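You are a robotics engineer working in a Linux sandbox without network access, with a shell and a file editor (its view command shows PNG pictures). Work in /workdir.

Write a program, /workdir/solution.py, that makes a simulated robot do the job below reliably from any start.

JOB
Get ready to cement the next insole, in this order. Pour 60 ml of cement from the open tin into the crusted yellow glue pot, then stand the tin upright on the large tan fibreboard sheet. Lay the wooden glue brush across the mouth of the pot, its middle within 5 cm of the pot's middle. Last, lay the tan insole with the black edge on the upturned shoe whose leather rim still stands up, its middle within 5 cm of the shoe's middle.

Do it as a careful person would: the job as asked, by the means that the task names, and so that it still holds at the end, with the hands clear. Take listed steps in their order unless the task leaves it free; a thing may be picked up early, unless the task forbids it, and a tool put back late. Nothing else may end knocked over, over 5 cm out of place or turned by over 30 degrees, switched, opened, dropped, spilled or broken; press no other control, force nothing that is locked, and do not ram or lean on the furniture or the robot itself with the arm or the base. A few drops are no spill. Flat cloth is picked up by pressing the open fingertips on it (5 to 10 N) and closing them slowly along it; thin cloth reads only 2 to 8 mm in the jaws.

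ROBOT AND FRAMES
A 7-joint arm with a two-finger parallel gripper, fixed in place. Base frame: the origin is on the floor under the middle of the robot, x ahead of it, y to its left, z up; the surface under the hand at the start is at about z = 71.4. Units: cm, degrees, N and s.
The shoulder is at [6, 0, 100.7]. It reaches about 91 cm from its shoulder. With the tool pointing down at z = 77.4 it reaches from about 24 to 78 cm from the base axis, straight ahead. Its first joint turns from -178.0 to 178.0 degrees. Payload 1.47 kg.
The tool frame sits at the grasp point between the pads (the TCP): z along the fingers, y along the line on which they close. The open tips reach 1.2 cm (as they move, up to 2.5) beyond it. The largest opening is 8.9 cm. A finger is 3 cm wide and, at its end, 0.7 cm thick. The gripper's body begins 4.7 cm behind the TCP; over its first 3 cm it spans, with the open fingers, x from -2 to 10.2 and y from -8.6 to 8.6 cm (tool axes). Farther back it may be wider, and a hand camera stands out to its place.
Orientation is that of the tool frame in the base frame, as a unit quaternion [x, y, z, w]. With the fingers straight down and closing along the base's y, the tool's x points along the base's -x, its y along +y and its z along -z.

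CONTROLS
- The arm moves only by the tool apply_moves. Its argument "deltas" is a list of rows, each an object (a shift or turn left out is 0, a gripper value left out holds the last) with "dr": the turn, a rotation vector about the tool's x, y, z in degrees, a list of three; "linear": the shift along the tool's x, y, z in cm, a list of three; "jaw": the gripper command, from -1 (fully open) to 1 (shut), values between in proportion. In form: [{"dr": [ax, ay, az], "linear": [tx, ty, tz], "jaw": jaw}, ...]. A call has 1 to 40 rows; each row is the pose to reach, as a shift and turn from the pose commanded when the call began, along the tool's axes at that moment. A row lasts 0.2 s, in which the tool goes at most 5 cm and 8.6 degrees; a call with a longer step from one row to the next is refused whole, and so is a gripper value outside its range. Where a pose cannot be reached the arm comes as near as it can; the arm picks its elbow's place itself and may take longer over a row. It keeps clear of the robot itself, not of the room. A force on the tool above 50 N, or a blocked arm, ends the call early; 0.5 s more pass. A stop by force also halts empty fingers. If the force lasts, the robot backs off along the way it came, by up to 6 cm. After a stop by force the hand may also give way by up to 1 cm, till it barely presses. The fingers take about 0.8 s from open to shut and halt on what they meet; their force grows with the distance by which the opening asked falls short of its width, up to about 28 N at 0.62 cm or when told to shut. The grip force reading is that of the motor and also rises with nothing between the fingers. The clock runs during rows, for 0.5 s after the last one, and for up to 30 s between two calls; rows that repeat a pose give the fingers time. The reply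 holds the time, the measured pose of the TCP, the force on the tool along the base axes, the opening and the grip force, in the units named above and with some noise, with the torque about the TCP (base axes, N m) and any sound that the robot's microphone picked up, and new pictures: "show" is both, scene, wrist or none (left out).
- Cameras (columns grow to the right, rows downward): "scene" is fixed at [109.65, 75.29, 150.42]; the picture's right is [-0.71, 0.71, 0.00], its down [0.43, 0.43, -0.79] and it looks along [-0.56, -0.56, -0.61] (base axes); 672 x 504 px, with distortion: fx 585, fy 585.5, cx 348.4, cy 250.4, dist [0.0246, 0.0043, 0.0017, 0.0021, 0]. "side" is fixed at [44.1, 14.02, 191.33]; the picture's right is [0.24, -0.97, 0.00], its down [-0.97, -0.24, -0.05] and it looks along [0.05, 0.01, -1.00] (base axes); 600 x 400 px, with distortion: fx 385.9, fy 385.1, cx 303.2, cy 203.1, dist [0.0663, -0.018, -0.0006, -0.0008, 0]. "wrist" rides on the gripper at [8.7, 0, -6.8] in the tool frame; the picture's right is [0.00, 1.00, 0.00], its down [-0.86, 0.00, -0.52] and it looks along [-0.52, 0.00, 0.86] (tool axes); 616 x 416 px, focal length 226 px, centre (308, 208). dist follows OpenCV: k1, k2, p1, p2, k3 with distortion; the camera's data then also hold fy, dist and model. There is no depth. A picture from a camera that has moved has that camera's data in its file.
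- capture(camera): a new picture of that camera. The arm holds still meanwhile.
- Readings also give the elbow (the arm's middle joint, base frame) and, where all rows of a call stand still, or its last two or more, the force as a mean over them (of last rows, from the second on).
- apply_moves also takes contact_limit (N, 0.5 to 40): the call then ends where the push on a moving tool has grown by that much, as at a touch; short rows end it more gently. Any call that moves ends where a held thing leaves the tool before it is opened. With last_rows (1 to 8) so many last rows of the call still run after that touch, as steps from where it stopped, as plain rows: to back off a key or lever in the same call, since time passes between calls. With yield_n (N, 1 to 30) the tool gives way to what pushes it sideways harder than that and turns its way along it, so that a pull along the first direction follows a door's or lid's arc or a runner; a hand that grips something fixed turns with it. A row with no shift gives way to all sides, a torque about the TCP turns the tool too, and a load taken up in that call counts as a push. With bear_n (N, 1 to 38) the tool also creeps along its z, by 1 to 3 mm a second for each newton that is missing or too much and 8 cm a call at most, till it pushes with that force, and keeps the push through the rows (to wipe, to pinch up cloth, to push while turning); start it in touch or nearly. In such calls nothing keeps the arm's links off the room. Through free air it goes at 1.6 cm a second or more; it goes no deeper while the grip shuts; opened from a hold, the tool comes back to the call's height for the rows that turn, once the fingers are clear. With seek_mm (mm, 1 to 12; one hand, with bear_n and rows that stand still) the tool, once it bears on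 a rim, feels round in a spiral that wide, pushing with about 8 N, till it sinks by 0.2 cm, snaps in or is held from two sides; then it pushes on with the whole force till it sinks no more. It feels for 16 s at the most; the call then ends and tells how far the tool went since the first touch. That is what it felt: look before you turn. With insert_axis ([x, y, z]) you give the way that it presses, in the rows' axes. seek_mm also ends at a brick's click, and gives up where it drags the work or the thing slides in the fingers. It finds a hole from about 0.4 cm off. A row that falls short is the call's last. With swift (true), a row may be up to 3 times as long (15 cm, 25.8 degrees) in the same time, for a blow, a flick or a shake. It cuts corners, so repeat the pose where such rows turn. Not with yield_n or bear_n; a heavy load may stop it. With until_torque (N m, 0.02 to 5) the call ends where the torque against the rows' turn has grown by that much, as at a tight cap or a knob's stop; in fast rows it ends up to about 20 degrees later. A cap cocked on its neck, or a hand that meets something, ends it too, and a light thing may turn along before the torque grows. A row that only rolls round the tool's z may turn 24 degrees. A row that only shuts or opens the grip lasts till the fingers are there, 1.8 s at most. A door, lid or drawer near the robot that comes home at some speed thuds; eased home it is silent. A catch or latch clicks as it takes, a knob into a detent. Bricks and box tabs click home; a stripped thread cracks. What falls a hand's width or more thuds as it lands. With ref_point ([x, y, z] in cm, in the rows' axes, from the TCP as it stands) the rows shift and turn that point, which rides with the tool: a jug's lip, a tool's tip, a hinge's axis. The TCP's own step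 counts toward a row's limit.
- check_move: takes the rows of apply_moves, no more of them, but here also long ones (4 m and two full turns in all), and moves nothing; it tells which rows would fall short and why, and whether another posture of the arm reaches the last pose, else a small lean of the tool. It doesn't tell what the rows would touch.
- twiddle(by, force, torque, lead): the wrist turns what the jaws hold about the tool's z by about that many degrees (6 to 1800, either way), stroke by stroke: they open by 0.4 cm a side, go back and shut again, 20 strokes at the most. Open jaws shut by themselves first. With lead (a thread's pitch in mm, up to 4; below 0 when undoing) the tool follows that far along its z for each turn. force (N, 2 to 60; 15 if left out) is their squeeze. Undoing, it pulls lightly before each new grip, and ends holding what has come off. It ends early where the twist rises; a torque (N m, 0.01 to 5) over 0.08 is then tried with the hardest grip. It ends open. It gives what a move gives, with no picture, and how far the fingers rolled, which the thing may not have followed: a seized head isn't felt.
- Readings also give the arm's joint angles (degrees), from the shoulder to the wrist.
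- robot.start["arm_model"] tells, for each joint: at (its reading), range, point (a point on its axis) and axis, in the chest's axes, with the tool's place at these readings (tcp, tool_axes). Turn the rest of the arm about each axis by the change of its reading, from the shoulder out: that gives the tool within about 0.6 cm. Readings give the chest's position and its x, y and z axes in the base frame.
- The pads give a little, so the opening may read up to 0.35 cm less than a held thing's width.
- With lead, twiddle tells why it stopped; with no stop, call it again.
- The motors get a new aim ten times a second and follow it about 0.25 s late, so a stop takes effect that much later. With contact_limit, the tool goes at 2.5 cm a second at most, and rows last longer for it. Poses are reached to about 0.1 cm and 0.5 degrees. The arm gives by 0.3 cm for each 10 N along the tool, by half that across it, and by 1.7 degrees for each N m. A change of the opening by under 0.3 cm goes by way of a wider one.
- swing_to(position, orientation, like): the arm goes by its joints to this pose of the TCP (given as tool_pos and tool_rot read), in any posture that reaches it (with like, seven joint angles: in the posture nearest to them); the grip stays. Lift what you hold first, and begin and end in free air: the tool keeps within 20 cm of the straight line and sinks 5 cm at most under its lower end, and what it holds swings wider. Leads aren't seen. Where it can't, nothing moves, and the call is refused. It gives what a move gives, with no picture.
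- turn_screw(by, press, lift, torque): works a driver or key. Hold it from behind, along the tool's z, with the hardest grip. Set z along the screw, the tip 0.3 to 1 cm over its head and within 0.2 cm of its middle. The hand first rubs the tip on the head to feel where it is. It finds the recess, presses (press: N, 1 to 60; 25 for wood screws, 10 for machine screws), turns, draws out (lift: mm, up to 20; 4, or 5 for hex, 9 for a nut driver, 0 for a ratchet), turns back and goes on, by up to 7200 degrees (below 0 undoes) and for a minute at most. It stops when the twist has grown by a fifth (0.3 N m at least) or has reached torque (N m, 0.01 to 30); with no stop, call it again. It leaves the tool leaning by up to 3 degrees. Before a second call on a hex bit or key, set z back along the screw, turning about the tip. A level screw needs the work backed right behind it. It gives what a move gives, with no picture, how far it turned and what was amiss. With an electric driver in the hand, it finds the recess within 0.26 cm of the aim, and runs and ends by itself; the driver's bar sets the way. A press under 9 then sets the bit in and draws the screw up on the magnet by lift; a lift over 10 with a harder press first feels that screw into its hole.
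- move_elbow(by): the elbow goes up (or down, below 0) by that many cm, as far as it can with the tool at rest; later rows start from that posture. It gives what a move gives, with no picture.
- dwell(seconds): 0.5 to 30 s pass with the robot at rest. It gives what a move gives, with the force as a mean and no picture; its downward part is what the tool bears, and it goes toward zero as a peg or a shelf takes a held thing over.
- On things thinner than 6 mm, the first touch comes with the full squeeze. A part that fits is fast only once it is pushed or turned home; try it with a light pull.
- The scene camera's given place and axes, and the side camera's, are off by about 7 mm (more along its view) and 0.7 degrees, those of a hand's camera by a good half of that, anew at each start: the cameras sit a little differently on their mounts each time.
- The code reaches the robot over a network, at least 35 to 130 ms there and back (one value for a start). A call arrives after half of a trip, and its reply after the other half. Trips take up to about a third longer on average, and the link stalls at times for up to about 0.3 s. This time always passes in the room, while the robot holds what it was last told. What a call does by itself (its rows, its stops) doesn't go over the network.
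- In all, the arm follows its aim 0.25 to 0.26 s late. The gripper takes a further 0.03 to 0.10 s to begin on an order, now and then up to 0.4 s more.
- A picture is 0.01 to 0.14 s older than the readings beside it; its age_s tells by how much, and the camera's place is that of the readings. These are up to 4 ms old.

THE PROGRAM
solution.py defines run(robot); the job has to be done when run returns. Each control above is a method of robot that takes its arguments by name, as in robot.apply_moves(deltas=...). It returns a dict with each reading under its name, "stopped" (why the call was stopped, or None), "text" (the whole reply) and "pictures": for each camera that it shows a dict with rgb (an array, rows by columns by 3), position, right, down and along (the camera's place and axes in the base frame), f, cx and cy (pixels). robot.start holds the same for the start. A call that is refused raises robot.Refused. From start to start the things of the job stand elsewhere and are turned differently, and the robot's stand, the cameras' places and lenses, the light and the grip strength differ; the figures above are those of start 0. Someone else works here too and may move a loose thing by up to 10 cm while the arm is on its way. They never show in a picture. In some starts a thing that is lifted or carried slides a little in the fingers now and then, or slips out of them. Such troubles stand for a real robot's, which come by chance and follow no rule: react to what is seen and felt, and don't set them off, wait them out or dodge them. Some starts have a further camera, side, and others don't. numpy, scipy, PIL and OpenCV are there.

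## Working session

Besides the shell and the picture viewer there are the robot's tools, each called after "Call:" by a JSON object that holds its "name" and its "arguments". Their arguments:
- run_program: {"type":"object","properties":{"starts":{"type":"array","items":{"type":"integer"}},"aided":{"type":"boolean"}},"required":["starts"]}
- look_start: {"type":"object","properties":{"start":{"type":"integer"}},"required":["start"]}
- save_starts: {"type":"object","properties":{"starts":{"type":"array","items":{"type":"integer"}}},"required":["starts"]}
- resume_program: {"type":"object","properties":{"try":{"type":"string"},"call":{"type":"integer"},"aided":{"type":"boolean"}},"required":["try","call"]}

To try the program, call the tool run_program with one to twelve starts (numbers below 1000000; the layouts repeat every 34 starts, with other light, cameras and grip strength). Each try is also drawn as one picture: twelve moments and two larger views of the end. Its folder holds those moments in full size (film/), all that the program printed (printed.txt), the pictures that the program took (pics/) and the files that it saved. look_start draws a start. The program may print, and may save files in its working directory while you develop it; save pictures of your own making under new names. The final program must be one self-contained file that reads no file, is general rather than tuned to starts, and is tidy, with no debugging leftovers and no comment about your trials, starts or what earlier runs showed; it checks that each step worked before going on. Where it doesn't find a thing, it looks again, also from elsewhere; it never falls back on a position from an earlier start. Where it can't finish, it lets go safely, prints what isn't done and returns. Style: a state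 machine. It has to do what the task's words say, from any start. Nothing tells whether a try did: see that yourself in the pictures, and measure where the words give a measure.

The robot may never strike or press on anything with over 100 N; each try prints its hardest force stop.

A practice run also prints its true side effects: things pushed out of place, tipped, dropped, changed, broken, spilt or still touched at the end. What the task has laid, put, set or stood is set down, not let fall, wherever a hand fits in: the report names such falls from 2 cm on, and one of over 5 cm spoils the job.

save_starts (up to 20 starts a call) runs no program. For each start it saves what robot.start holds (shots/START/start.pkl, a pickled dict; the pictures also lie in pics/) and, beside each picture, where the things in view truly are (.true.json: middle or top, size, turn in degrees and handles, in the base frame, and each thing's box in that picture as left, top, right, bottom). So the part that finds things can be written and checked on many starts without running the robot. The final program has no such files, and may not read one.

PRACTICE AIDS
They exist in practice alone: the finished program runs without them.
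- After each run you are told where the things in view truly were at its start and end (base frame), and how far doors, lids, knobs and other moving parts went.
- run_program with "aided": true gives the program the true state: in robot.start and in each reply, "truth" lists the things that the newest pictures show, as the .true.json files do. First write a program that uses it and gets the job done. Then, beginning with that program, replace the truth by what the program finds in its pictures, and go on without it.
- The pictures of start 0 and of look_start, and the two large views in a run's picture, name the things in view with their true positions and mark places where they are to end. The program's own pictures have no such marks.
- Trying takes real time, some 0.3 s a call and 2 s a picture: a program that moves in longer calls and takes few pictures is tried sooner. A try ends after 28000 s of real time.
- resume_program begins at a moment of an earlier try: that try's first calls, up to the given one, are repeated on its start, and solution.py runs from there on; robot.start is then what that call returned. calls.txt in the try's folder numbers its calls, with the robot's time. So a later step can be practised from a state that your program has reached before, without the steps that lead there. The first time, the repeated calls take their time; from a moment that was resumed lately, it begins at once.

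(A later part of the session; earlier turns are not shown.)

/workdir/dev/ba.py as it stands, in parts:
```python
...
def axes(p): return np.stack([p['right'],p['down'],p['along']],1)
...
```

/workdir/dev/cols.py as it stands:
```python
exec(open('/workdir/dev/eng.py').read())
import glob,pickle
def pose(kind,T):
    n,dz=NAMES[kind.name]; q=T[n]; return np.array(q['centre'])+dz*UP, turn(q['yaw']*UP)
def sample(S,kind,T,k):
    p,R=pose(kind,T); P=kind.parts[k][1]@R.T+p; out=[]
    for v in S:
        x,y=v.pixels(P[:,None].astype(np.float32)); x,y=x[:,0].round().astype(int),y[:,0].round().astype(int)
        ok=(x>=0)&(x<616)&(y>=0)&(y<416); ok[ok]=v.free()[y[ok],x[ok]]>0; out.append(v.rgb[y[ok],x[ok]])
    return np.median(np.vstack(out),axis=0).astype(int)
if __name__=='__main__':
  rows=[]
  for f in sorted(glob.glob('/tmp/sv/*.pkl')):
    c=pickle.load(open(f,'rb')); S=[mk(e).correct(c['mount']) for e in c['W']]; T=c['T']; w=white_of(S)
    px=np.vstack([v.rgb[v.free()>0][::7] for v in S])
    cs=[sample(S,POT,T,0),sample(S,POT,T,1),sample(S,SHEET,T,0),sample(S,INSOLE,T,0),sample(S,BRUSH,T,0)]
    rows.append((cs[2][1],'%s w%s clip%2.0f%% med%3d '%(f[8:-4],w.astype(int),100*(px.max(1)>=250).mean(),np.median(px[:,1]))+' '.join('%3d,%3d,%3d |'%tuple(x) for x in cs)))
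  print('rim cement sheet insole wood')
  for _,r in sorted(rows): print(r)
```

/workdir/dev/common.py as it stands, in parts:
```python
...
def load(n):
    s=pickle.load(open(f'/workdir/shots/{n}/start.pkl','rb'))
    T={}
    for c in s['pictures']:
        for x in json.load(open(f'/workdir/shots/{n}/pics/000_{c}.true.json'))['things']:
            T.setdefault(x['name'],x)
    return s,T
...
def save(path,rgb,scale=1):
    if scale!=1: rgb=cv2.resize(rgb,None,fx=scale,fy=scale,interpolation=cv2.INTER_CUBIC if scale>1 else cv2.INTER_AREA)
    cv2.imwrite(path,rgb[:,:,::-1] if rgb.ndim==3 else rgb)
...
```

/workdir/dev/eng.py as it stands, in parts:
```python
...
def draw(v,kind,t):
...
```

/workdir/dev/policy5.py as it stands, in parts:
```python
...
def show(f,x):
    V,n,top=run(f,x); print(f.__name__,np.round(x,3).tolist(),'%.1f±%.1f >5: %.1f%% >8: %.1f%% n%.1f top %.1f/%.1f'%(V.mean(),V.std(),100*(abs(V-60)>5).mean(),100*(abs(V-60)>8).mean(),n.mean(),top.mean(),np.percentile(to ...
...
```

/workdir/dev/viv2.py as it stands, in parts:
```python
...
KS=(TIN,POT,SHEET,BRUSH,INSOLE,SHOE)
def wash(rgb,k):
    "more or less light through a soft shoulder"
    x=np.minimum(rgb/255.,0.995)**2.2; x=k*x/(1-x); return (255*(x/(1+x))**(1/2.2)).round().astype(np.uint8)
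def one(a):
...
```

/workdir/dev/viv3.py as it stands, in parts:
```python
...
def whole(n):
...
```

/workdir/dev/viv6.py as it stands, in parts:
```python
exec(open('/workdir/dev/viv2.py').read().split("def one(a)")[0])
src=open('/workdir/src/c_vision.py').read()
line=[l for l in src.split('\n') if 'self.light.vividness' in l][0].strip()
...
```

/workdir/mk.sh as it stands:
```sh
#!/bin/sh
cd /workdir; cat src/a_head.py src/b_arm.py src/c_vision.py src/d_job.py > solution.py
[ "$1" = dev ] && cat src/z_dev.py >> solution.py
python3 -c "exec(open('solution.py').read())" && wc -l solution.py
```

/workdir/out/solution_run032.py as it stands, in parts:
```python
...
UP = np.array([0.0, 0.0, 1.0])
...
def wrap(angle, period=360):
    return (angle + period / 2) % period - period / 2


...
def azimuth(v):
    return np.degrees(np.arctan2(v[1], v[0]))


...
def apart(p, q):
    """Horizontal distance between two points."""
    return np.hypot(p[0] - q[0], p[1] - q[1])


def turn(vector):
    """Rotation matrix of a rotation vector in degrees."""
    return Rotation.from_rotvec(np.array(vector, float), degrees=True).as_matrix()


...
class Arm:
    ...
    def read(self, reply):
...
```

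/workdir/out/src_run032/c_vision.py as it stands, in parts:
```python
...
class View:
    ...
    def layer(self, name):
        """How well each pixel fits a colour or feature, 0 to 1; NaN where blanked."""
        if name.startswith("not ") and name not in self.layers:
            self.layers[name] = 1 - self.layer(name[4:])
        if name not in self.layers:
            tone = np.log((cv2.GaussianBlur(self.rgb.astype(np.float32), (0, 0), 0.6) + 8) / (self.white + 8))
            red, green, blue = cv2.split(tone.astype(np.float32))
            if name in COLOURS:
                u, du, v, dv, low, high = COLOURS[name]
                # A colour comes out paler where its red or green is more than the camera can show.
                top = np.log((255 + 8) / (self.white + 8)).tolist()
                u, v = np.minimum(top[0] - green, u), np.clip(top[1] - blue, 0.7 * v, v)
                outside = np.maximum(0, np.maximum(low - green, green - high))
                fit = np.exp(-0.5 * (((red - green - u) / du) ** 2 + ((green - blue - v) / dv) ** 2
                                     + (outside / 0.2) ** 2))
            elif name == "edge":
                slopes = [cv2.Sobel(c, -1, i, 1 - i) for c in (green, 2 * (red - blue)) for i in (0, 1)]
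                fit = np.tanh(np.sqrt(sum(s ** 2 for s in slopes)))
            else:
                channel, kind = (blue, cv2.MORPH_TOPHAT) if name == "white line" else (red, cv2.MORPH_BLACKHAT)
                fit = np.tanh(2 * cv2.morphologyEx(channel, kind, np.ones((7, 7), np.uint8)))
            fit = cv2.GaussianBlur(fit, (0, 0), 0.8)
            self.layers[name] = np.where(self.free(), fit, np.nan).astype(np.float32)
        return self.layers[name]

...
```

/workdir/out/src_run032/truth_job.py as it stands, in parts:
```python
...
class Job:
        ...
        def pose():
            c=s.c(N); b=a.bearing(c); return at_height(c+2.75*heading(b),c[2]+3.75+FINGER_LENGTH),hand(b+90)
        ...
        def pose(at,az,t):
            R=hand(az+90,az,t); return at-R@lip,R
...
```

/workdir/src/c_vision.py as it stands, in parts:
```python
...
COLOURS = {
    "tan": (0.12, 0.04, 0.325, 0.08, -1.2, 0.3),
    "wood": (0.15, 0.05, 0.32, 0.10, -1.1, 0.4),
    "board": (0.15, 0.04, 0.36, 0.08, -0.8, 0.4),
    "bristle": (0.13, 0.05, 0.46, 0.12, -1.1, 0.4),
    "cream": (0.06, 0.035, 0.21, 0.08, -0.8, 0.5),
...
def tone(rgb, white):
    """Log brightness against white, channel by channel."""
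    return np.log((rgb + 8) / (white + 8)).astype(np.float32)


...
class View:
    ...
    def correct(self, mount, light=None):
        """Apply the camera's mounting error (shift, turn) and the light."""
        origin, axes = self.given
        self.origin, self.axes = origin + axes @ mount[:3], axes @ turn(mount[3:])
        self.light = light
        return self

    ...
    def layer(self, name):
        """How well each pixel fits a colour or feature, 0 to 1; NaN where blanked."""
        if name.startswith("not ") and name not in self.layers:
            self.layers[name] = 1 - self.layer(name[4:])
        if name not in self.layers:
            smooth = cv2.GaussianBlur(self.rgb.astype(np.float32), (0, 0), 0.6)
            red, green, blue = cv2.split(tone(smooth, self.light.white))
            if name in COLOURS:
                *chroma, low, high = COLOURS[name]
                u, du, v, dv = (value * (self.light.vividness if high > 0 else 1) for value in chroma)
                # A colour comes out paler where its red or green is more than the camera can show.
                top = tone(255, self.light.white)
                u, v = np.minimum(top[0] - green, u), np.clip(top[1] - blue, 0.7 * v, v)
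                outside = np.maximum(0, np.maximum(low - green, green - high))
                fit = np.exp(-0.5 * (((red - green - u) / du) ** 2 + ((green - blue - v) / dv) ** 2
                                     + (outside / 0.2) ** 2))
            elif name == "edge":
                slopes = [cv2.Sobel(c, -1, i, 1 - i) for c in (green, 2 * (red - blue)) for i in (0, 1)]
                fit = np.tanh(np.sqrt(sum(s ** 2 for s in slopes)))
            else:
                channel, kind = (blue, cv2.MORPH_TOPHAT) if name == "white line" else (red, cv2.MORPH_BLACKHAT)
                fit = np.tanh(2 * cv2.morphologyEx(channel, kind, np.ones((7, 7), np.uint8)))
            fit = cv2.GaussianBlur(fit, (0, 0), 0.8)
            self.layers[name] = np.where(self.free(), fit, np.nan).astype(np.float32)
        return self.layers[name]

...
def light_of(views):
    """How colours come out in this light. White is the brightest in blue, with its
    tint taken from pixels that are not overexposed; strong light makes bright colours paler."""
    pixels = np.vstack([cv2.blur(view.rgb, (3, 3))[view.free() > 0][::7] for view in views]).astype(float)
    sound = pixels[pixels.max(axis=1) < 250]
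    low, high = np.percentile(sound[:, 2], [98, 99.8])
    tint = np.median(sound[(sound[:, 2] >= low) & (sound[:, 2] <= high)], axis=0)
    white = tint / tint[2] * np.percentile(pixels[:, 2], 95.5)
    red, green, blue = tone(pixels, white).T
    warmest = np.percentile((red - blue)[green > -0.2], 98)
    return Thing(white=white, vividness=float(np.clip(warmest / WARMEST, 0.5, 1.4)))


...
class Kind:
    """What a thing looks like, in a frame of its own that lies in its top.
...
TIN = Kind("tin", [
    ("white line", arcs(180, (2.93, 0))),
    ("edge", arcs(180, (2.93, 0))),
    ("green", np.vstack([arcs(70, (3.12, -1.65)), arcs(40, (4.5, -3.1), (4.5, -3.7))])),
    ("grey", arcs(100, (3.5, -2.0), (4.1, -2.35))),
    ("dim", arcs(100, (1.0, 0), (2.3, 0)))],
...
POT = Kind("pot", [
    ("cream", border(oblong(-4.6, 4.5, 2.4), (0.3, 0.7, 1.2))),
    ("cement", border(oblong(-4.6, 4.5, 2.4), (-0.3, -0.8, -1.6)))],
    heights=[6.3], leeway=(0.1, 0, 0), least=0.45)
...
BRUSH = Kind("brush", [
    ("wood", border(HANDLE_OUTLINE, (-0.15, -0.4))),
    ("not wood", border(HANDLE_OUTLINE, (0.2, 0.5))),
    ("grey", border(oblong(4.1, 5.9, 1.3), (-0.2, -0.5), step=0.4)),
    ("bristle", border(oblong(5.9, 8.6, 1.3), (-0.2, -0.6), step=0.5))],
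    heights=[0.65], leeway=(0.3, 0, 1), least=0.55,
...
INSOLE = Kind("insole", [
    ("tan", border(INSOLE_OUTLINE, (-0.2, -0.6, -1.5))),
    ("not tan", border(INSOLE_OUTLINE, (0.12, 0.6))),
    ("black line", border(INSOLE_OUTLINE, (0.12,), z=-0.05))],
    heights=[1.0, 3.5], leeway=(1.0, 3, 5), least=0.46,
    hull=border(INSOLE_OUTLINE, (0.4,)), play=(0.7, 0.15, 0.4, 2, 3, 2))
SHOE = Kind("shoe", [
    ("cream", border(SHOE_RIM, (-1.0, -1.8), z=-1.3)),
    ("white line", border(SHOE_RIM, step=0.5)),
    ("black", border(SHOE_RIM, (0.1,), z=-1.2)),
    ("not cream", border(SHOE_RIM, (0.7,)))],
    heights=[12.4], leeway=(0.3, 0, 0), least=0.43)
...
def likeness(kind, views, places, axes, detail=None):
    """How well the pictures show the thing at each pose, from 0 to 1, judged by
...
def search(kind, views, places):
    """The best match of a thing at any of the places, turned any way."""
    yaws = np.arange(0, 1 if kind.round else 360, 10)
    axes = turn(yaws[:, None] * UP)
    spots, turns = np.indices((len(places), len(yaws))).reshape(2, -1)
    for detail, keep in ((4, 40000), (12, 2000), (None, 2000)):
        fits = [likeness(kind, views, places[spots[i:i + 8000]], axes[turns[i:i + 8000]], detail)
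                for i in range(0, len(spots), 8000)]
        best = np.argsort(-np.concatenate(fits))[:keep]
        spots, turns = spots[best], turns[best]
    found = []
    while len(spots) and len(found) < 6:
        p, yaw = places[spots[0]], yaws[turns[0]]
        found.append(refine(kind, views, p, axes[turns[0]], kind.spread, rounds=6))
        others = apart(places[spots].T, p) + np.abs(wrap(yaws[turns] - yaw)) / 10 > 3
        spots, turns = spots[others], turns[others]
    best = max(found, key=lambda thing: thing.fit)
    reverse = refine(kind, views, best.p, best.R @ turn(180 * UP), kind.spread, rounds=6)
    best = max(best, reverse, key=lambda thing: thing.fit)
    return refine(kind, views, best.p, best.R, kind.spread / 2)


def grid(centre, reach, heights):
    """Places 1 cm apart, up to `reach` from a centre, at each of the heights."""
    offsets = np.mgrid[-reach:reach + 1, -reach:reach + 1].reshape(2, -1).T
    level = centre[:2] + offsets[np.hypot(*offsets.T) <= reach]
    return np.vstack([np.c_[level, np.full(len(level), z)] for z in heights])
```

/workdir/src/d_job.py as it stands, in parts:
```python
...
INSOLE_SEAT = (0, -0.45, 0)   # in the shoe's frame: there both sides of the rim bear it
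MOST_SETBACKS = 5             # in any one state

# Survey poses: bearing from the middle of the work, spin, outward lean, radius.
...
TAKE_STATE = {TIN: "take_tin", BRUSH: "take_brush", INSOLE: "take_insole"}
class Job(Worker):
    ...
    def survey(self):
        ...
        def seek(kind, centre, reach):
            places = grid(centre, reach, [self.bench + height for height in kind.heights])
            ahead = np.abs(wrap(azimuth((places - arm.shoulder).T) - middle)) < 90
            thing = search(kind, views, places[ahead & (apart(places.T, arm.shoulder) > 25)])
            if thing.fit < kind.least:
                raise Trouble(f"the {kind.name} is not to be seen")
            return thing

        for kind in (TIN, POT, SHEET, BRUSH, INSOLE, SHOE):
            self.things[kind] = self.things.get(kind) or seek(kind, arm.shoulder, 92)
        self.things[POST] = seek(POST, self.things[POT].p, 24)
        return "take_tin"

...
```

```bash
cd /workdir && python3 - <<'E'
s=open('src/c_vision.py').read()
a='''                *chroma, low, high = COLOURS[name]
                u, du, v, dv = (value * (self.light.vividness if high > 0 else 1) for value in chroma)
                # A colour comes out paler where its red or green is more than the camera can show.
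                top = tone(255, self.light.white)
                u, v = np.minimum(top[0] - green, u), np.clip(top[1] - blue, 0.7 * v, v)
'''
b='''                u, du, v, dv, low, high = COLOURS[name]
                strength = self.light.vividness ** np.clip(1 + green, 0, 1)
                u, v = u * strength, v * strength
                # A colour comes out paler where its red or green is more than the camera can show.
                top = tone(255, self.light.white)
                u, v = np.minimum(top[0] - green, u), np.clip(top[1] - blue, 0.7 * v, v)
'''
assert a in s; s=s.replace(a,b)
a=s[s.index('    """How colours come out in this light.'):s.index('    pixels = np.vstack([cv2.blur')]
b='''    """How colours come out in this light. White is the brightest in blue, with its
    tint taken from pixels that are not overexposed. Vividness falls below 1 in strong
    light, which makes a colour the paler the brighter it is."""
'''
s=s.replace(a,b)
open('src/c_vision.py','w').write(s)
E
diff out/src_run032/c_vision.py src/c_vision.py; export OMP_NUM_THREADS=1 OPENBLAS_NUM_THREADS=1; time python3 dev/viv3.py
```

```text
19a20,25
> WARMEST = 0.5     # log(red/blue) of the warmest bright surfaces, on the scale of that table
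> 
> 
> def tone(rgb, white):
>     """Log brightness against white, channel by channel."""
>     return np.log((rgb + 8) / (white + 8)).astype(np.float32)
45c51
<         self.white, self.layers = None, {}
---
>         self.light, self.layers = None, {}
49,50c55,56
<     def correct(self, mount, white=None):
<         """Apply the camera's mounting error (shift, turn) and the light's colour."""
---
>     def correct(self, mount, light=None):
>         """Apply the camera's mounting error (shift, turn) and the light."""
53c59
<         self.white = white
---
>         self.light = light
74,75c80,81
<             tone = np.log((cv2.GaussianBlur(self.rgb.astype(np.float32), (0, 0), 0.6) + 8) / (self.white + 8))
<             red, green, blue = cv2.split(tone.astype(np.float32))
---
>             smooth = cv2.GaussianBlur(self.rgb.astype(np.float32), (0, 0), 0.6)
>             red, green, blue = cv2.split(tone(smooth, self.light.white))
77a84,85
>                 strength = self.light.vividness ** np.clip(1 + green, 0, 1)
>                 u, v = u * strength, v * strength
79c87
<                 top = np.log((255 + 8) / (self.white + 8)).tolist()
---
>                 top = tone(255, self.light.white)
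101,103c109,112
< def white_of(views):
<     """The colour that white has in this light: that of the brightest in blue, with
<     its tint taken from pixels that are not overexposed."""
---
> def light_of(views):
>     """How colours come out in this light. White is the brightest in blue, with its
>     tint taken from pixels that are not overexposed. Vividness falls below 1 in strong
>     light, which makes a colour the paler the brighter it is."""
108c117,120
<     return tint / tint[2] * np.percentile(pixels[:, 2], 95.5)
---
>     white = tint / tint[2] * np.percentile(pixels[:, 2], 95.5)
>     red, green, blue = tone(pixels, white).T
>     warmest = np.percentile((red - blue)[green > -0.2], 98)
>     return Thing(white=white, vividness=float(np.clip(warmest / WARMEST, 0.5, 1.4)))
Still running in the background as job /tmp/bash_jobs.1000/7faa34027ae9 (pid 11246).
```

```bash
cd /workdir && tail -8 /tmp/bash_jobs.1000/7faa34027ae9/stdout; cat /tmp/bash_jobs.1000/7faa34027ae9/stderr; python3 - <<'E'
import pickle,numpy as np
R=pickle.load(open('/tmp/whole.pkl','rb'))
for k in ('brush','sheet'):
    a=sorted((r[2][k][0]-r[2][k][3],r[0],r[2][k][0],r[2][k][4]) for r in R)
    print(k,[('%.2f'%m,n,'%.2f'%f,'%.0f'%d) for m,n,f,d in a[:8]],'median margin %.2f'%a[len(a)//2][0])
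E
```

```text
>     warmest = np.percentile((red - blue)[green > -0.2], 98)
>     return Thing(white=white, vividness=float(np.clip(warmest / WARMEST, 0.5, 1.4)))
tin    least 0.41 fit min 0.47 (1020) med 0.55  err max 0.2 (139) yaw max 0 (1020) rival max 0.00, least margin 0.47 (1020, 0 cm off)
pot    least 0.45 fit min 0.65 (1038) med 0.70  err max 0.4 (129) yaw max 3 (1038) rival max 0.00, least margin 0.65 (1038, 0 cm off)
sheet  least 0.62 fit min 0.73 (141) med 0.88  err max 0.4 (3089) yaw max 2 (141) rival max 0.63, least margin 0.10 (141, 41 cm off)
brush  least 0.55 fit min 0.64 (128) med 0.73  err max 0.3 (2073) yaw max 0 (168) rival max 0.68, least margin 0.08 (134, 15 cm off)
insole least 0.46 fit min 0.51 (146) med 0.59  err max 36.4 (146) yaw max 162 (146) rival max 0.00, least margin 0.51 (146, 0 cm off)
shoe   least 0.43 fit min 0.49 (3089) med 0.53  err max 0.3 (217) yaw max 1 (123) rival max 0.00, least margin 0.49 (3089, 0 cm off)

real	13m47.556s
user	24m1.524s
sys	0m6.191s
brush [('0.08', '134', '0.73', '15'), ('0.09', '123', '0.71', '15'), ('0.09', '3080', '0.73', '15'), ('0.10', '143', '0.74', '15'), ('0.10', '3086', '0.74', '15'), ('0.10', '2065', '0.73', '15'), ('0.10', '1053', '0.77', '15'), ('0.10', '1041', '0.72', '15')] median margin 0.25
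sheet [('0.10', '141', '0.73', '41'), ('0.16', '146', '0.79', '56'), ('0.19', '3089', '0.81', '49'), ('0.24', '130', '0.83', '47'), ('0.26', '204', '0.85', '47'), ('0.26', '2052', '0.84', '47'), ('0.26', '267', '0.84', '47'), ('0.26', '3074', '0.84', '47')] median margin 0.33
```

```bash
cd /workdir && export OMP_NUM_THREADS=1 OPENBLAS_NUM_THREADS=1; cat > dev/t146.py <<'E'
exec(open('/workdir/dev/viv2.py').read().split("def one(a)")[0])
r0=refine
def refine(kind,views,p,R,spread,rounds=14):
    f0=likeness(kind,views,p[None],R[None])[0]; t=r0(kind,views,p,R,spread,rounds); print('   from',p.round(1),round(azimuth(R[:,0])),'%.2f'%f0,'to',t.p.round(1),round(t.yaw),'%.2f'%t.fit); return t
for n in (146,3089,140):
    c=pickle.load(open(f'/tmp/sv/{n}.pkl','rb')); S=[mk(e).correct(c['mount']) for e in c['W']]; L=light_of(S)
    S=[v.correct(c['mount'],L) for v in S]; T=c['T']; b=c['bench']; kind=INSOLE
    sh=np.array([6,0,100.]); mid=np.mean([azimuth(v.origin-sh) for v in S])
    pl=grid(sh,92,[b+h for h in kind.heights]); pl=pl[(apart(pl.T,sh)>25)&(np.abs(wrap(azimuth((pl-sh).T)-mid))<90)]
    print(n,'true',pose(kind,T)[0],T[NAMES['insole'][0]]['yaw'],'shoe',pose(SHOE,T)[0]); t=search(kind,S,pl)
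    if n==146: save('out/t146.png',tile([draw(v,kind,t) for v in S[:6]],3),0.8)
E
python3 dev/t146.py
```

```text
146 true [56.6  20.   75.65] -75.0 shoe [80.   3.  84.4]
   from [89.  -1.  75.4] -100 0.47 to [88.5 -0.9 75.9] -98 0.48
   from [92.   2.  72.9] -100 0.47 to [91.7  2.4 73.2] -100 0.48
   from [89.  -4.  75.4] 90 0.47 to [88.9 -3.8 75.6] 88 0.47
   from [90.   3.  75.4] 90 0.46 to [89.2  3.1 75.6] 88 0.51
   from [90.   6.  75.4] -100 0.45 to [89.8  5.5 75.3] -98 0.46
   from [89.   3.  75.4] -100 0.45 to [88.8  2.5 76. ] -100 0.49
   from [89.2  3.1 75.6] -92 0.46 to [89.4  3.  75.5] -93 0.48
   from [89.2  3.1 75.6] 88 0.51 to [88.9  3.2 75.8] 87 0.51
3089 true [56.6  20.   75.65] -75.0 shoe [80.   3.  84.4]
   from [56.  21.  75.7] -80 0.45 to [56.5 19.6 75.8] -76 0.58
   from [89.   0.  75.7] -100 0.44 to [88.9  0.  75.7] -101 0.45
   from [91.  -5.  73.2] -100 0.44 to [90.8 -4.9 73.5] -100 0.44
   from [89.  -3.  75.7] 90 0.44 to [88.8 -2.8 75.7] 88 0.44
   from [89.   1.  75.7] 90 0.43 to [87.8  0.9 76.9] 87 0.47
   from [88.  -6.  75.7] -100 0.43 to [88.2 -5.3 75.9] -100 0.44
   from [56.5 19.6 75.8] 104 0.40 to [55.8 20.5 75.8] 102 0.42
   from [56.5 19.6 75.8] -76 0.58 to [56.4 19.6 76. ] -75 0.59
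140 true [61.6  10.   75.65] -75.0 shoe [85.  -7.  84.4]
   from [61.  11.  75.5] -80 0.47 to [61.2  9.7 75.9] -74 0.58
   from [62.  12.  75.5] 110 0.43 to [61.9 12.5 75.4] 109 0.45
   from [63.  8. 73.] -80 0.42 to [61.8  9.7 74.6] -78 0.56
   from [60.  19.  75.5] 100 0.42 to [59.8 18.6 75.7] 103 0.43
   from [65.  0. 73.] 110 0.41 to [65.1 -0.6 73.9] 113 0.46
   from [63.   1.  75.5] 100 0.41 to [63.5  0.2 75.1] 99 0.45
   from [61.2  9.7 75.9] 106 0.38 to [60.7 11.1 75.2] 103 0.44
   from [61.2  9.7 75.9] -74 0.58 to [61.2  9.6 75.9] -74 0.59
```

View /workdir/out/t146.png

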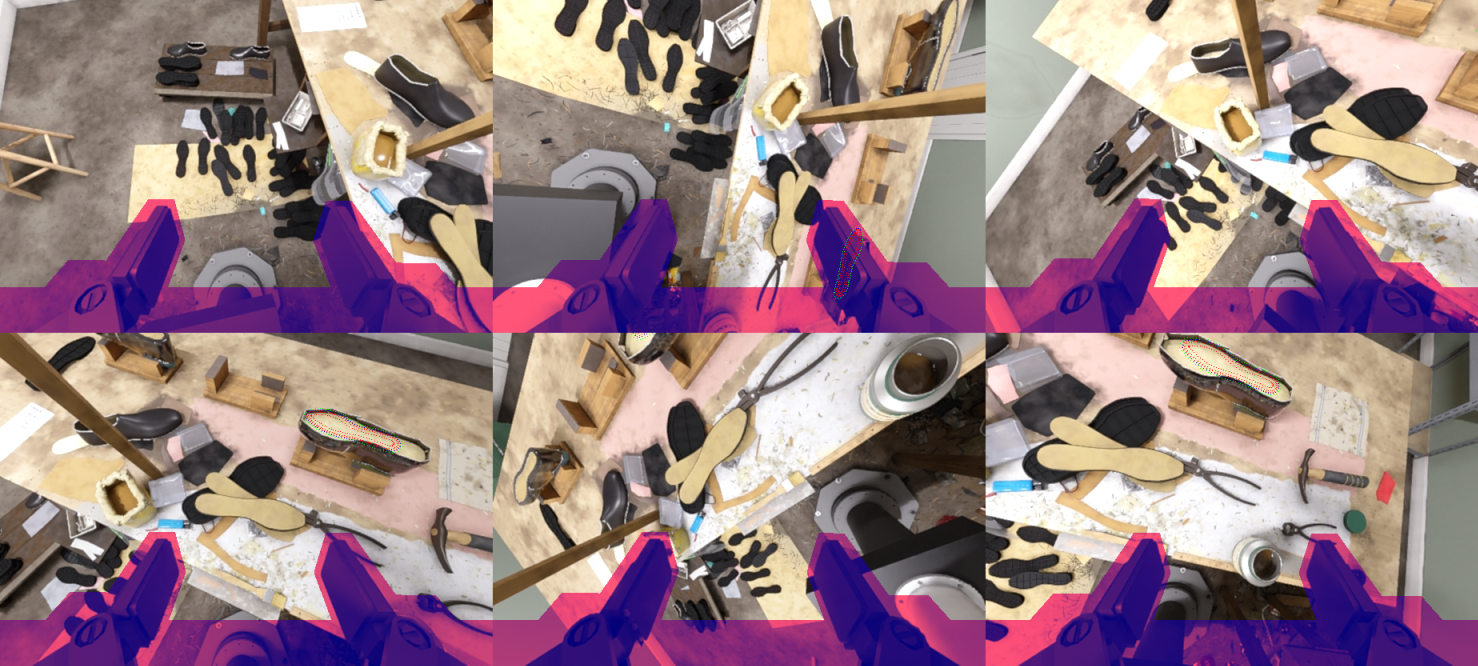

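```bash
cd /workdir && python3 - <<'E'
s=open('src/c_vision.py').read()
a="while len(spots) and len(found) < 6:"; assert a in s; s=s.replace(a,"while len(spots) and len(found) < 14:")
open('src/c_vision.py','w').write(s)
s=open('src/d_job.py').read()
a='''            self.things[kind] = self.things.get(kind) or seek(kind, arm.shoulder, 92)
'''
b='''            reach = GRIP_RADIUS if kind in TAKE_STATE else WORK_RADIUS
            self.things[kind] = self.things.get(kind) or seek(kind, arm.shoulder, reach)
'''
assert a in s; s=s.replace(a,b)
a='''MOST_SETBACKS = 5             # in any one state
'''
b=a+'''GRIP_RADIUS = 76              # from the shoulder: how far out a thing can be picked up
WORK_RADIUS = 92              # and how far out one can be put down
'''
assert a in s; s=s.replace(a,b)
open('src/d_job.py','w').write(s)
E
cat > dev/viv7.py <<'E'
exec(open('/workdir/dev/viv2.py').read().split("def one(a)")[0])
def whole(a):
    n,k=a; c=pickle.load(open(f'/tmp/sv/{n}.pkl','rb'))
    for e in c['W']:
        if k!=1: e['pic']['rgb']=wash(e['pic']['rgb'],k)
    S=[mk(e).correct(c['mount']) for e in c['W']]; L=light_of(S)
    S=[v.correct(c['mount'],L) for v in S]; T=c['T']; b=c['bench']; out={}
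    sh=np.array([6,0,100.]); mid=np.mean([azimuth(v.origin-sh) for v in S])
    for kind in KS:
        pl=grid(sh,76 if kind in (TIN,BRUSH,INSOLE) else 92,[b+h for h in kind.heights]); pl=pl[(apart(pl.T,sh)>25)&(np.abs(wrap(azimuth((pl-sh).T)-mid))<90)]
        t0=time.process_time(); t=search(kind,S,pl); e=ye=0
        if NAMES[kind.name][0] in T:
            p,R=pose(kind,T); e=apart(p,t.p); ye=0 if kind.round else abs(wrap(t.yaw-azimuth(R[:,0]),180 if kind is POT else 360))
        out[kind.name]=(t.fit,e,ye,time.process_time()-t0)
    return '%sx%s'%a,L.vividness,out
def show(R):
    for k in KS:
        a=np.array([r[2][k.name] for r in R])
        print('%-6s least %.2f fit min %.2f (%s) med %.2f  err max %.1f (%s) yaw max %.0f (%s) time %.1f'%(k.name,k.least,a[:,0].min(),R[a[:,0].argmin()][0],np.median(a[:,0]),a[:,1].max(),R[a[:,1].argmax()][0],a[:,2].max(),R[a[:,2].argmax()][0],a[:,3].max()),'bad',[r[0] for r,x in zip(R,a) if x[0]<k.least or x[1]>1.5 or x[2]>8],flush=True)
if __name__=='__main__':
    with Pool(2) as p:
        show(p.map(whole,[(n,k) for n in (3089,146,141,213,2050,130,1029) for k in (1.3,1.7)]+[(n,k) for n in (140,128,142,2056) for k in (0.75,0.5)]))
        show(p.map(whole,[(f[8:-4],1) for f in sorted(glob.glob('/tmp/sv/*.pkl'))]))
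E
export OMP_NUM_THREADS=1 OPENBLAS_NUM_THREADS=1; time python3 dev/viv7.py
```

```text
tin    least 0.41 fit min 0.48 (2056x0.75) med 0.55  err max 0.1 (213x1.3) yaw max 0 (3089x1.3) time 2.5 bad []
pot    least 0.45 fit min 0.62 (3089x1.7) med 0.69  err max 0.4 (146x1.7) yaw max 2 (2056x0.75) time 2.1 bad []
sheet  least 0.62 fit min 0.70 (141x1.7) med 0.84  err max 0.4 (3089x1.3) yaw max 1 (141x1.3) time 2.0 bad []
brush  least 0.55 fit min 0.63 (128x0.5) med 0.74  err max 0.2 (140x0.5) yaw max 0 (3089x1.7) time 2.6 bad []
insole least 0.46 fit min 0.52 (146x1.7) med 0.59  err max 0.6 (213x1.7) yaw max 1 (146x1.3) time 4.2 bad []
shoe   least 0.43 fit min 0.40 (213x1.7) med 0.51  err max 83.2 (213x1.7) yaw max 165 (1029x1.7) time 4.0 bad ['213x1.7', '1029x1.7']
Still running in the background as job /tmp/bash_jobs.1000/b314c7c080ed (pid 11385).
```

```bash
cd /workdir && tail -6 /tmp/bash_jobs.1000/b314c7c080ed/stdout; export OMP_NUM_THREADS=1 OPENBLAS_NUM_THREADS=1; cat > dev/t213b.py <<'E'
exec(open('/workdir/dev/viv2.py').read().split("def one(a)")[0])
for n,k in ((213,1),(213,1.3),(213,1.7),(1029,1),(1029,1.7),(3089,1),(140,1)):
    c=pickle.load(open(f'/tmp/sv/{n}.pkl','rb'))
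    for e in c['W']:
        if k!=1: e['pic']['rgb']=wash(e['pic']['rgb'],k)
    S=[mk(e).correct(c['mount']) for e in c['W']]; L=light_of(S)
    S=[v.correct(c['mount'],L) for v in S]; T=c['T']; b=c['bench']; kind=SHOE
    t=refine(kind,S,*pose(kind,T),kind.spread)
    parts=[likeness(Kind('x',[p],[0],(0,0,0),0),S,t.p[None],t.R[None])[0] for p in kind.parts]
    r=refine(kind,S,t.p,t.R@turn(180*UP),kind.spread)
    sh=np.array([6,0,100.]); mid=np.mean([azimuth(v.origin-sh) for v in S])
    pl=grid(sh,92,[b+h for h in kind.heights]); pl=pl[(apart(pl.T,sh)>25)&(np.abs(wrap(azimuth((pl-sh).T)-mid))<90)]
    f=search(kind,S,pl[apart(pl.T,t.p)>14])
    print(n,k,'s %.2f true %.2f'%(L.vividness,t.fit),np.round(parts,2),'reversed %.2f'%r.fit,'rival %.2f'%f.fit,f.p.round(),round(f.yaw),'white',L.white.round())
E
python3 dev/t213b.py
```

```text
tin    least 0.41 fit min 0.47 (1020x1) med 0.55  err max 0.2 (139x1) yaw max 0 (1020x1) time 3.0 bad []
pot    least 0.45 fit min 0.65 (1038x1) med 0.70  err max 0.4 (129x1) yaw max 3 (260x1) time 2.6 bad []
sheet  least 0.62 fit min 0.73 (141x1) med 0.88  err max 0.4 (3089x1) yaw max 2 (141x1) time 2.6 bad []
brush  least 0.55 fit min 0.64 (128x1) med 0.73  err max 0.3 (2073x1) yaw max 0 (168x1) time 3.3 bad []
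insole least 0.46 fit min 0.54 (205x1) med 0.59  err max 0.6 (205x1) yaw max 1 (3077x1) time 4.9 bad []
shoe   least 0.43 fit min 0.49 (3089x1) med 0.53  err max 0.3 (217x1) yaw max 1 (123x1) time 5.3 bad []
213 1 s 0.89 true 0.51 [0.78 0.17 0.69 0.75] reversed 0.43 rival 0.38 [-15.  46.  84.] -30 white [183. 185. 186.]
213 1.3 s 0.80 true 0.49 [0.8  0.16 0.69 0.68] reversed 0.42 rival 0.39 [-15.  46.  84.] -30 white [195. 196. 197.]
213 1.7 s 0.74 true 0.47 [0.81 0.15 0.67 0.63] reversed 0.41 rival 0.40 [-15.  45.  85.] -30 white [204. 205. 206.]
1029 1 s 0.92 true 0.54 [0.71 0.22 0.65 0.81] reversed 0.45 rival 0.39 [-13.  45.  85.] -30 white [189. 195. 202.]
1029 1.7 s 0.76 true 0.50 [0.77 0.19 0.64 0.68] reversed 0.43 rival 0.42 [-13.  45.  85.] -30 white [210. 213. 219.]
3089 1 s 0.78 true 0.49 [0.72 0.19 0.54 0.78] reversed 0.41 rival 0.39 [21. 51. 85.] -12 white [223. 219. 219.]
140 1 s 1.11 true 0.49 [0.66 0.21 0.57 0.75] reversed 0.44 rival 0.39 [11. 64. 84.] 169 white [183. 178. 172.]
```

```bash
cd /workdir && export OMP_NUM_THREADS=1 OPENBLAS_NUM_THREADS=1; cat > dev/t213c.py <<'E'
exec(open('/workdir/dev/viv2.py').read().split("def one(a)")[0])
def one(a):
    n,k=a; c=pickle.load(open(f'/tmp/sv/{n}.pkl','rb')); out=[]
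    for e in c['W']:
        if k!=1: e['pic']['rgb']=wash(e['pic']['rgb'],k)
    S=[mk(e).correct(c['mount']) for e in c['W']]; L=light_of(S)
    S=[v.correct(c['mount'],L) for v in S]; T=c['T']; b=c['bench']
    sh=np.array([6,0,100.]); mid=np.mean([azimuth(v.origin-sh) for v in S])
    for kind in (SHOE,INSOLE,BRUSH):
        places=grid(sh,92 if kind is SHOE else 76,[b+h for h in kind.heights]); places=places[(apart(places.T,sh)>25)&(np.abs(wrap(azimuth((places-sh).T)-mid))<90)]
        p0,R0=pose(kind,T); yaws=np.arange(0,360,10); axes=turn(yaws[:,None]*UP)
        spots,turns=np.indices((len(places),len(yaws))).reshape(2,-1); r=[]
        for detail,keep in ((4,40000),(12,2000),(None,2000)):
            fits=np.concatenate([likeness(kind,S,places[spots[i:i+8000]],axes[turns[i:i+8000]],detail) for i in range(0,len(spots),8000)])
            best=np.argsort(-fits); ok=(apart(places[spots[best]].T,p0)<1.6)&(np.abs(wrap(yaws[turns[best]]-azimuth(R0[:,0])))<7)
            r.append(int(ok.argmax()) if ok.any() else -1); spots,turns=spots[best[:keep]],turns[best[:keep]]
        cand=0
        while len(spots):
            p,yaw=places[spots[0]],yaws[turns[0]]
            if apart(p,p0)<2.5 and abs(wrap(yaw-azimuth(R0[:,0])))<12: break
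            o=apart(places[spots].T,p)+np.abs(wrap(yaws[turns]-yaw))/10>3; spots,turns=spots[o],turns[o]; cand+=1
        out.append('%s ranks %s cand %d'%(kind.name,r,cand))
    return '%sx%s '%a+' | '.join(out)
if __name__=='__main__':
  with Pool(2) as p:
    for r in p.imap(one,[(213,1),(213,1.3),(213,1.7),(1029,1),(1029,1.3),(1029,1.7),(3089,1),(3089,1.7),(146,1),(141,1),(140,1),(2050,1),(2073,1),(1053,1),(205,1),(128,1)]): print(r)
E
python3 dev/t213c.py
```

```text
213x1 shoe ranks [772, 462, 0] cand 0 | insole ranks [15, 15, 0] cand 0 | brush ranks [0, 0, 0] cand 0
213x1.3 shoe ranks [1785, 1484, 290] cand 64 | insole ranks [24, 21, 0] cand 0 | brush ranks [0, 0, 1] cand 1
213x1.7 shoe ranks [3142, 3224, -1] cand 417 | insole ranks [28, 29, 0] cand 0 | brush ranks [0, 0, 1] cand 1
1029x1 shoe ranks [1233, 302, 0] cand 0 | insole ranks [13, 2, 0] cand 0 | brush ranks [0, 0, 0] cand 0
1029x1.3 shoe ranks [2506, 789, 8] cand 7 | insole ranks [13, 8, 0] cand 0 | brush ranks [0, 0, 0] cand 0
1029x1.7 shoe ranks [4911, 1996, 637] cand 411 | insole ranks [17, 13, 0] cand 0 | brush ranks [0, 0, 0] cand 0
3089x1 shoe ranks [1315, 1, 0] cand 0 | insole ranks [24, 15, 0] cand 0 | brush ranks [0, 0, 0] cand 0
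3089x1.7 shoe ranks [6060, 53, 0] cand 0 | insole ranks [66, 43, 0] cand 0 | brush ranks [1, 0, 0] cand 0
146x1 shoe ranks [61, 0, 0] cand 0 | insole ranks [30, 29, 2] cand 2 | brush ranks [0, 0, 0] cand 0
141x1 shoe ranks [483, 4, 0] cand 0 | insole ranks [27, 37, 0] cand 0 | brush ranks [0, 0, 0] cand 0
140x1 shoe ranks [1140, 1, 0] cand 0 | insole ranks [20, 8, 0] cand 0 | brush ranks [0, 0, 0] cand 0
2050x1 shoe ranks [72, 0, 0] cand 0 | insole ranks [8, 2, 0] cand 0 | brush ranks [0, 0, 0] cand 0
2073x1 shoe ranks [2669, 665, 0] cand 0 | insole ranks [6, 0, 0] cand 0 | brush ranks [1, 0, 0] cand 0
1053x1 shoe ranks [2795, 1793, 53] cand 19 | insole ranks [37, 20, 0] cand 0 | brush ranks [0, 0, 0] cand 0
205x1 shoe ranks [196, 0, 0] cand 0 | insole ranks [36, 13, 0] cand 0 | brush ranks [0, 0, 0] cand 0
128x1 shoe ranks [70, 0, 0] cand 0 | insole ranks [6, 8, 1] cand 0 | brush ranks [0, 0, 0] cand 0
```

```bash
cd /workdir && python3 - <<'E'
s=open('src/c_vision.py').read()
a="yaws = np.arange(0, 1 if kind.round else 360, 10)"; assert a in s; s=s.replace(a,"yaws = np.arange(0, 1 if kind.round else 360, 5)")
a="((4, 40000), (12, 2000), (None, 2000))"; assert a in s; s=s.replace(a,"((4, 60000), (12, 8000), (None, 4000))")
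open('src/c_vision.py','w').write(s)
E
export OMP_NUM_THREADS=1 OPENBLAS_NUM_THREADS=1; sed -e 's/yaws=np.arange(0,360,10)/places=places+[*np.random.default_rng(n).uniform(-.5,.5,2),0]; yaws=np.arange(0,360,5)+2.5/; s/((4,40000),(12,2000),(None,2000))/((4,60000),(12,8000),(None,4000))/' dev/t213c.py > dev/t213d.py; time python3 dev/t213d.py
```

```text
213x1 shoe ranks [1248, 37, 0] cand 0 | insole ranks [5, 0, 0] cand 0 | brush ranks [0, 0, 1] cand 1
213x1.3 shoe ranks [3092, 194, 0] cand 0 | insole ranks [10, 0, 0] cand 0 | brush ranks [0, 0, 1] cand 1
213x1.7 shoe ranks [6109, 697, 0] cand 0 | insole ranks [10, 0, 0] cand 0 | brush ranks [0, 0, 1] cand 1
1029x1 shoe ranks [2417, 15, 0] cand 0 | insole ranks [2, 0, 0] cand 0 | brush ranks [0, 0, 0] cand 0
1029x1.3 shoe ranks [4659, 78, 0] cand 0 | insole ranks [3, 0, 0] cand 0 | brush ranks [0, 0, 0] cand 0
1029x1.7 shoe ranks [9381, 366, 0] cand 0 | insole ranks [3, 0, 0] cand 0 | brush ranks [0, 0, 0] cand 0
3089x1 shoe ranks [3150, 64, 0] cand 0 | insole ranks [40, 1, 0] cand 0 | brush ranks [0, 0, 0] cand 0
3089x1.7 shoe ranks [13134, 1379, 3] cand 1 | insole ranks [98, 4, 0] cand 0 | brush ranks [1, 1, 0] cand 0
146x1 shoe ranks [870, 1, 0] cand 0 | insole ranks [106, 9, 0] cand 0 | brush ranks [0, 0, 2] cand 1
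141x1 shoe ranks [5501, 59, 0] cand 0 | insole ranks [79, 5, 0] cand 0 | brush ranks [0, 0, 0] cand 0
140x1 shoe ranks [2366, 5, 0] cand 0 | insole ranks [21, 0, 0] cand 0 | brush ranks [0, 0, 0] cand 0
2050x1 shoe ranks [1159, 5, 0] cand 0 | insole ranks [10, 0, 0] cand 0 | brush ranks [0, 0, 0] cand 0
2073x1 shoe ranks [3431, 40, 0] cand 0 | insole ranks [7, 0, 0] cand 0 | brush ranks [0, 0, 0] cand 0
1053x1 shoe ranks [7100, 78, 0] cand 0 | insole ranks [5, 0, 0] cand 0 | brush ranks [1, 0, 0] cand 0
205x1 shoe ranks [661, 11, 0] cand 0 | insole ranks [15, 1, 0] cand 0 | brush ranks [0, 3, 2] cand 1
128x1 shoe ranks [1093, 0, 0] cand 0 | insole ranks [47, 5, 0] cand 0 | brush ranks [0, 0, 1] cand 1
real	1m43.477s
user	3m19.041s
sys	0m4.430s
```

```bash
cd /workdir && ./mk.sh && md5sum solution.py && python3 -m pyflakes solution.py 2>/dev/null; awk 'length>120' solution.py | wc -l
```

```text
1107 solution.py
2b570c2f55236cd1260c83af88186c5d  solution.py
0
```

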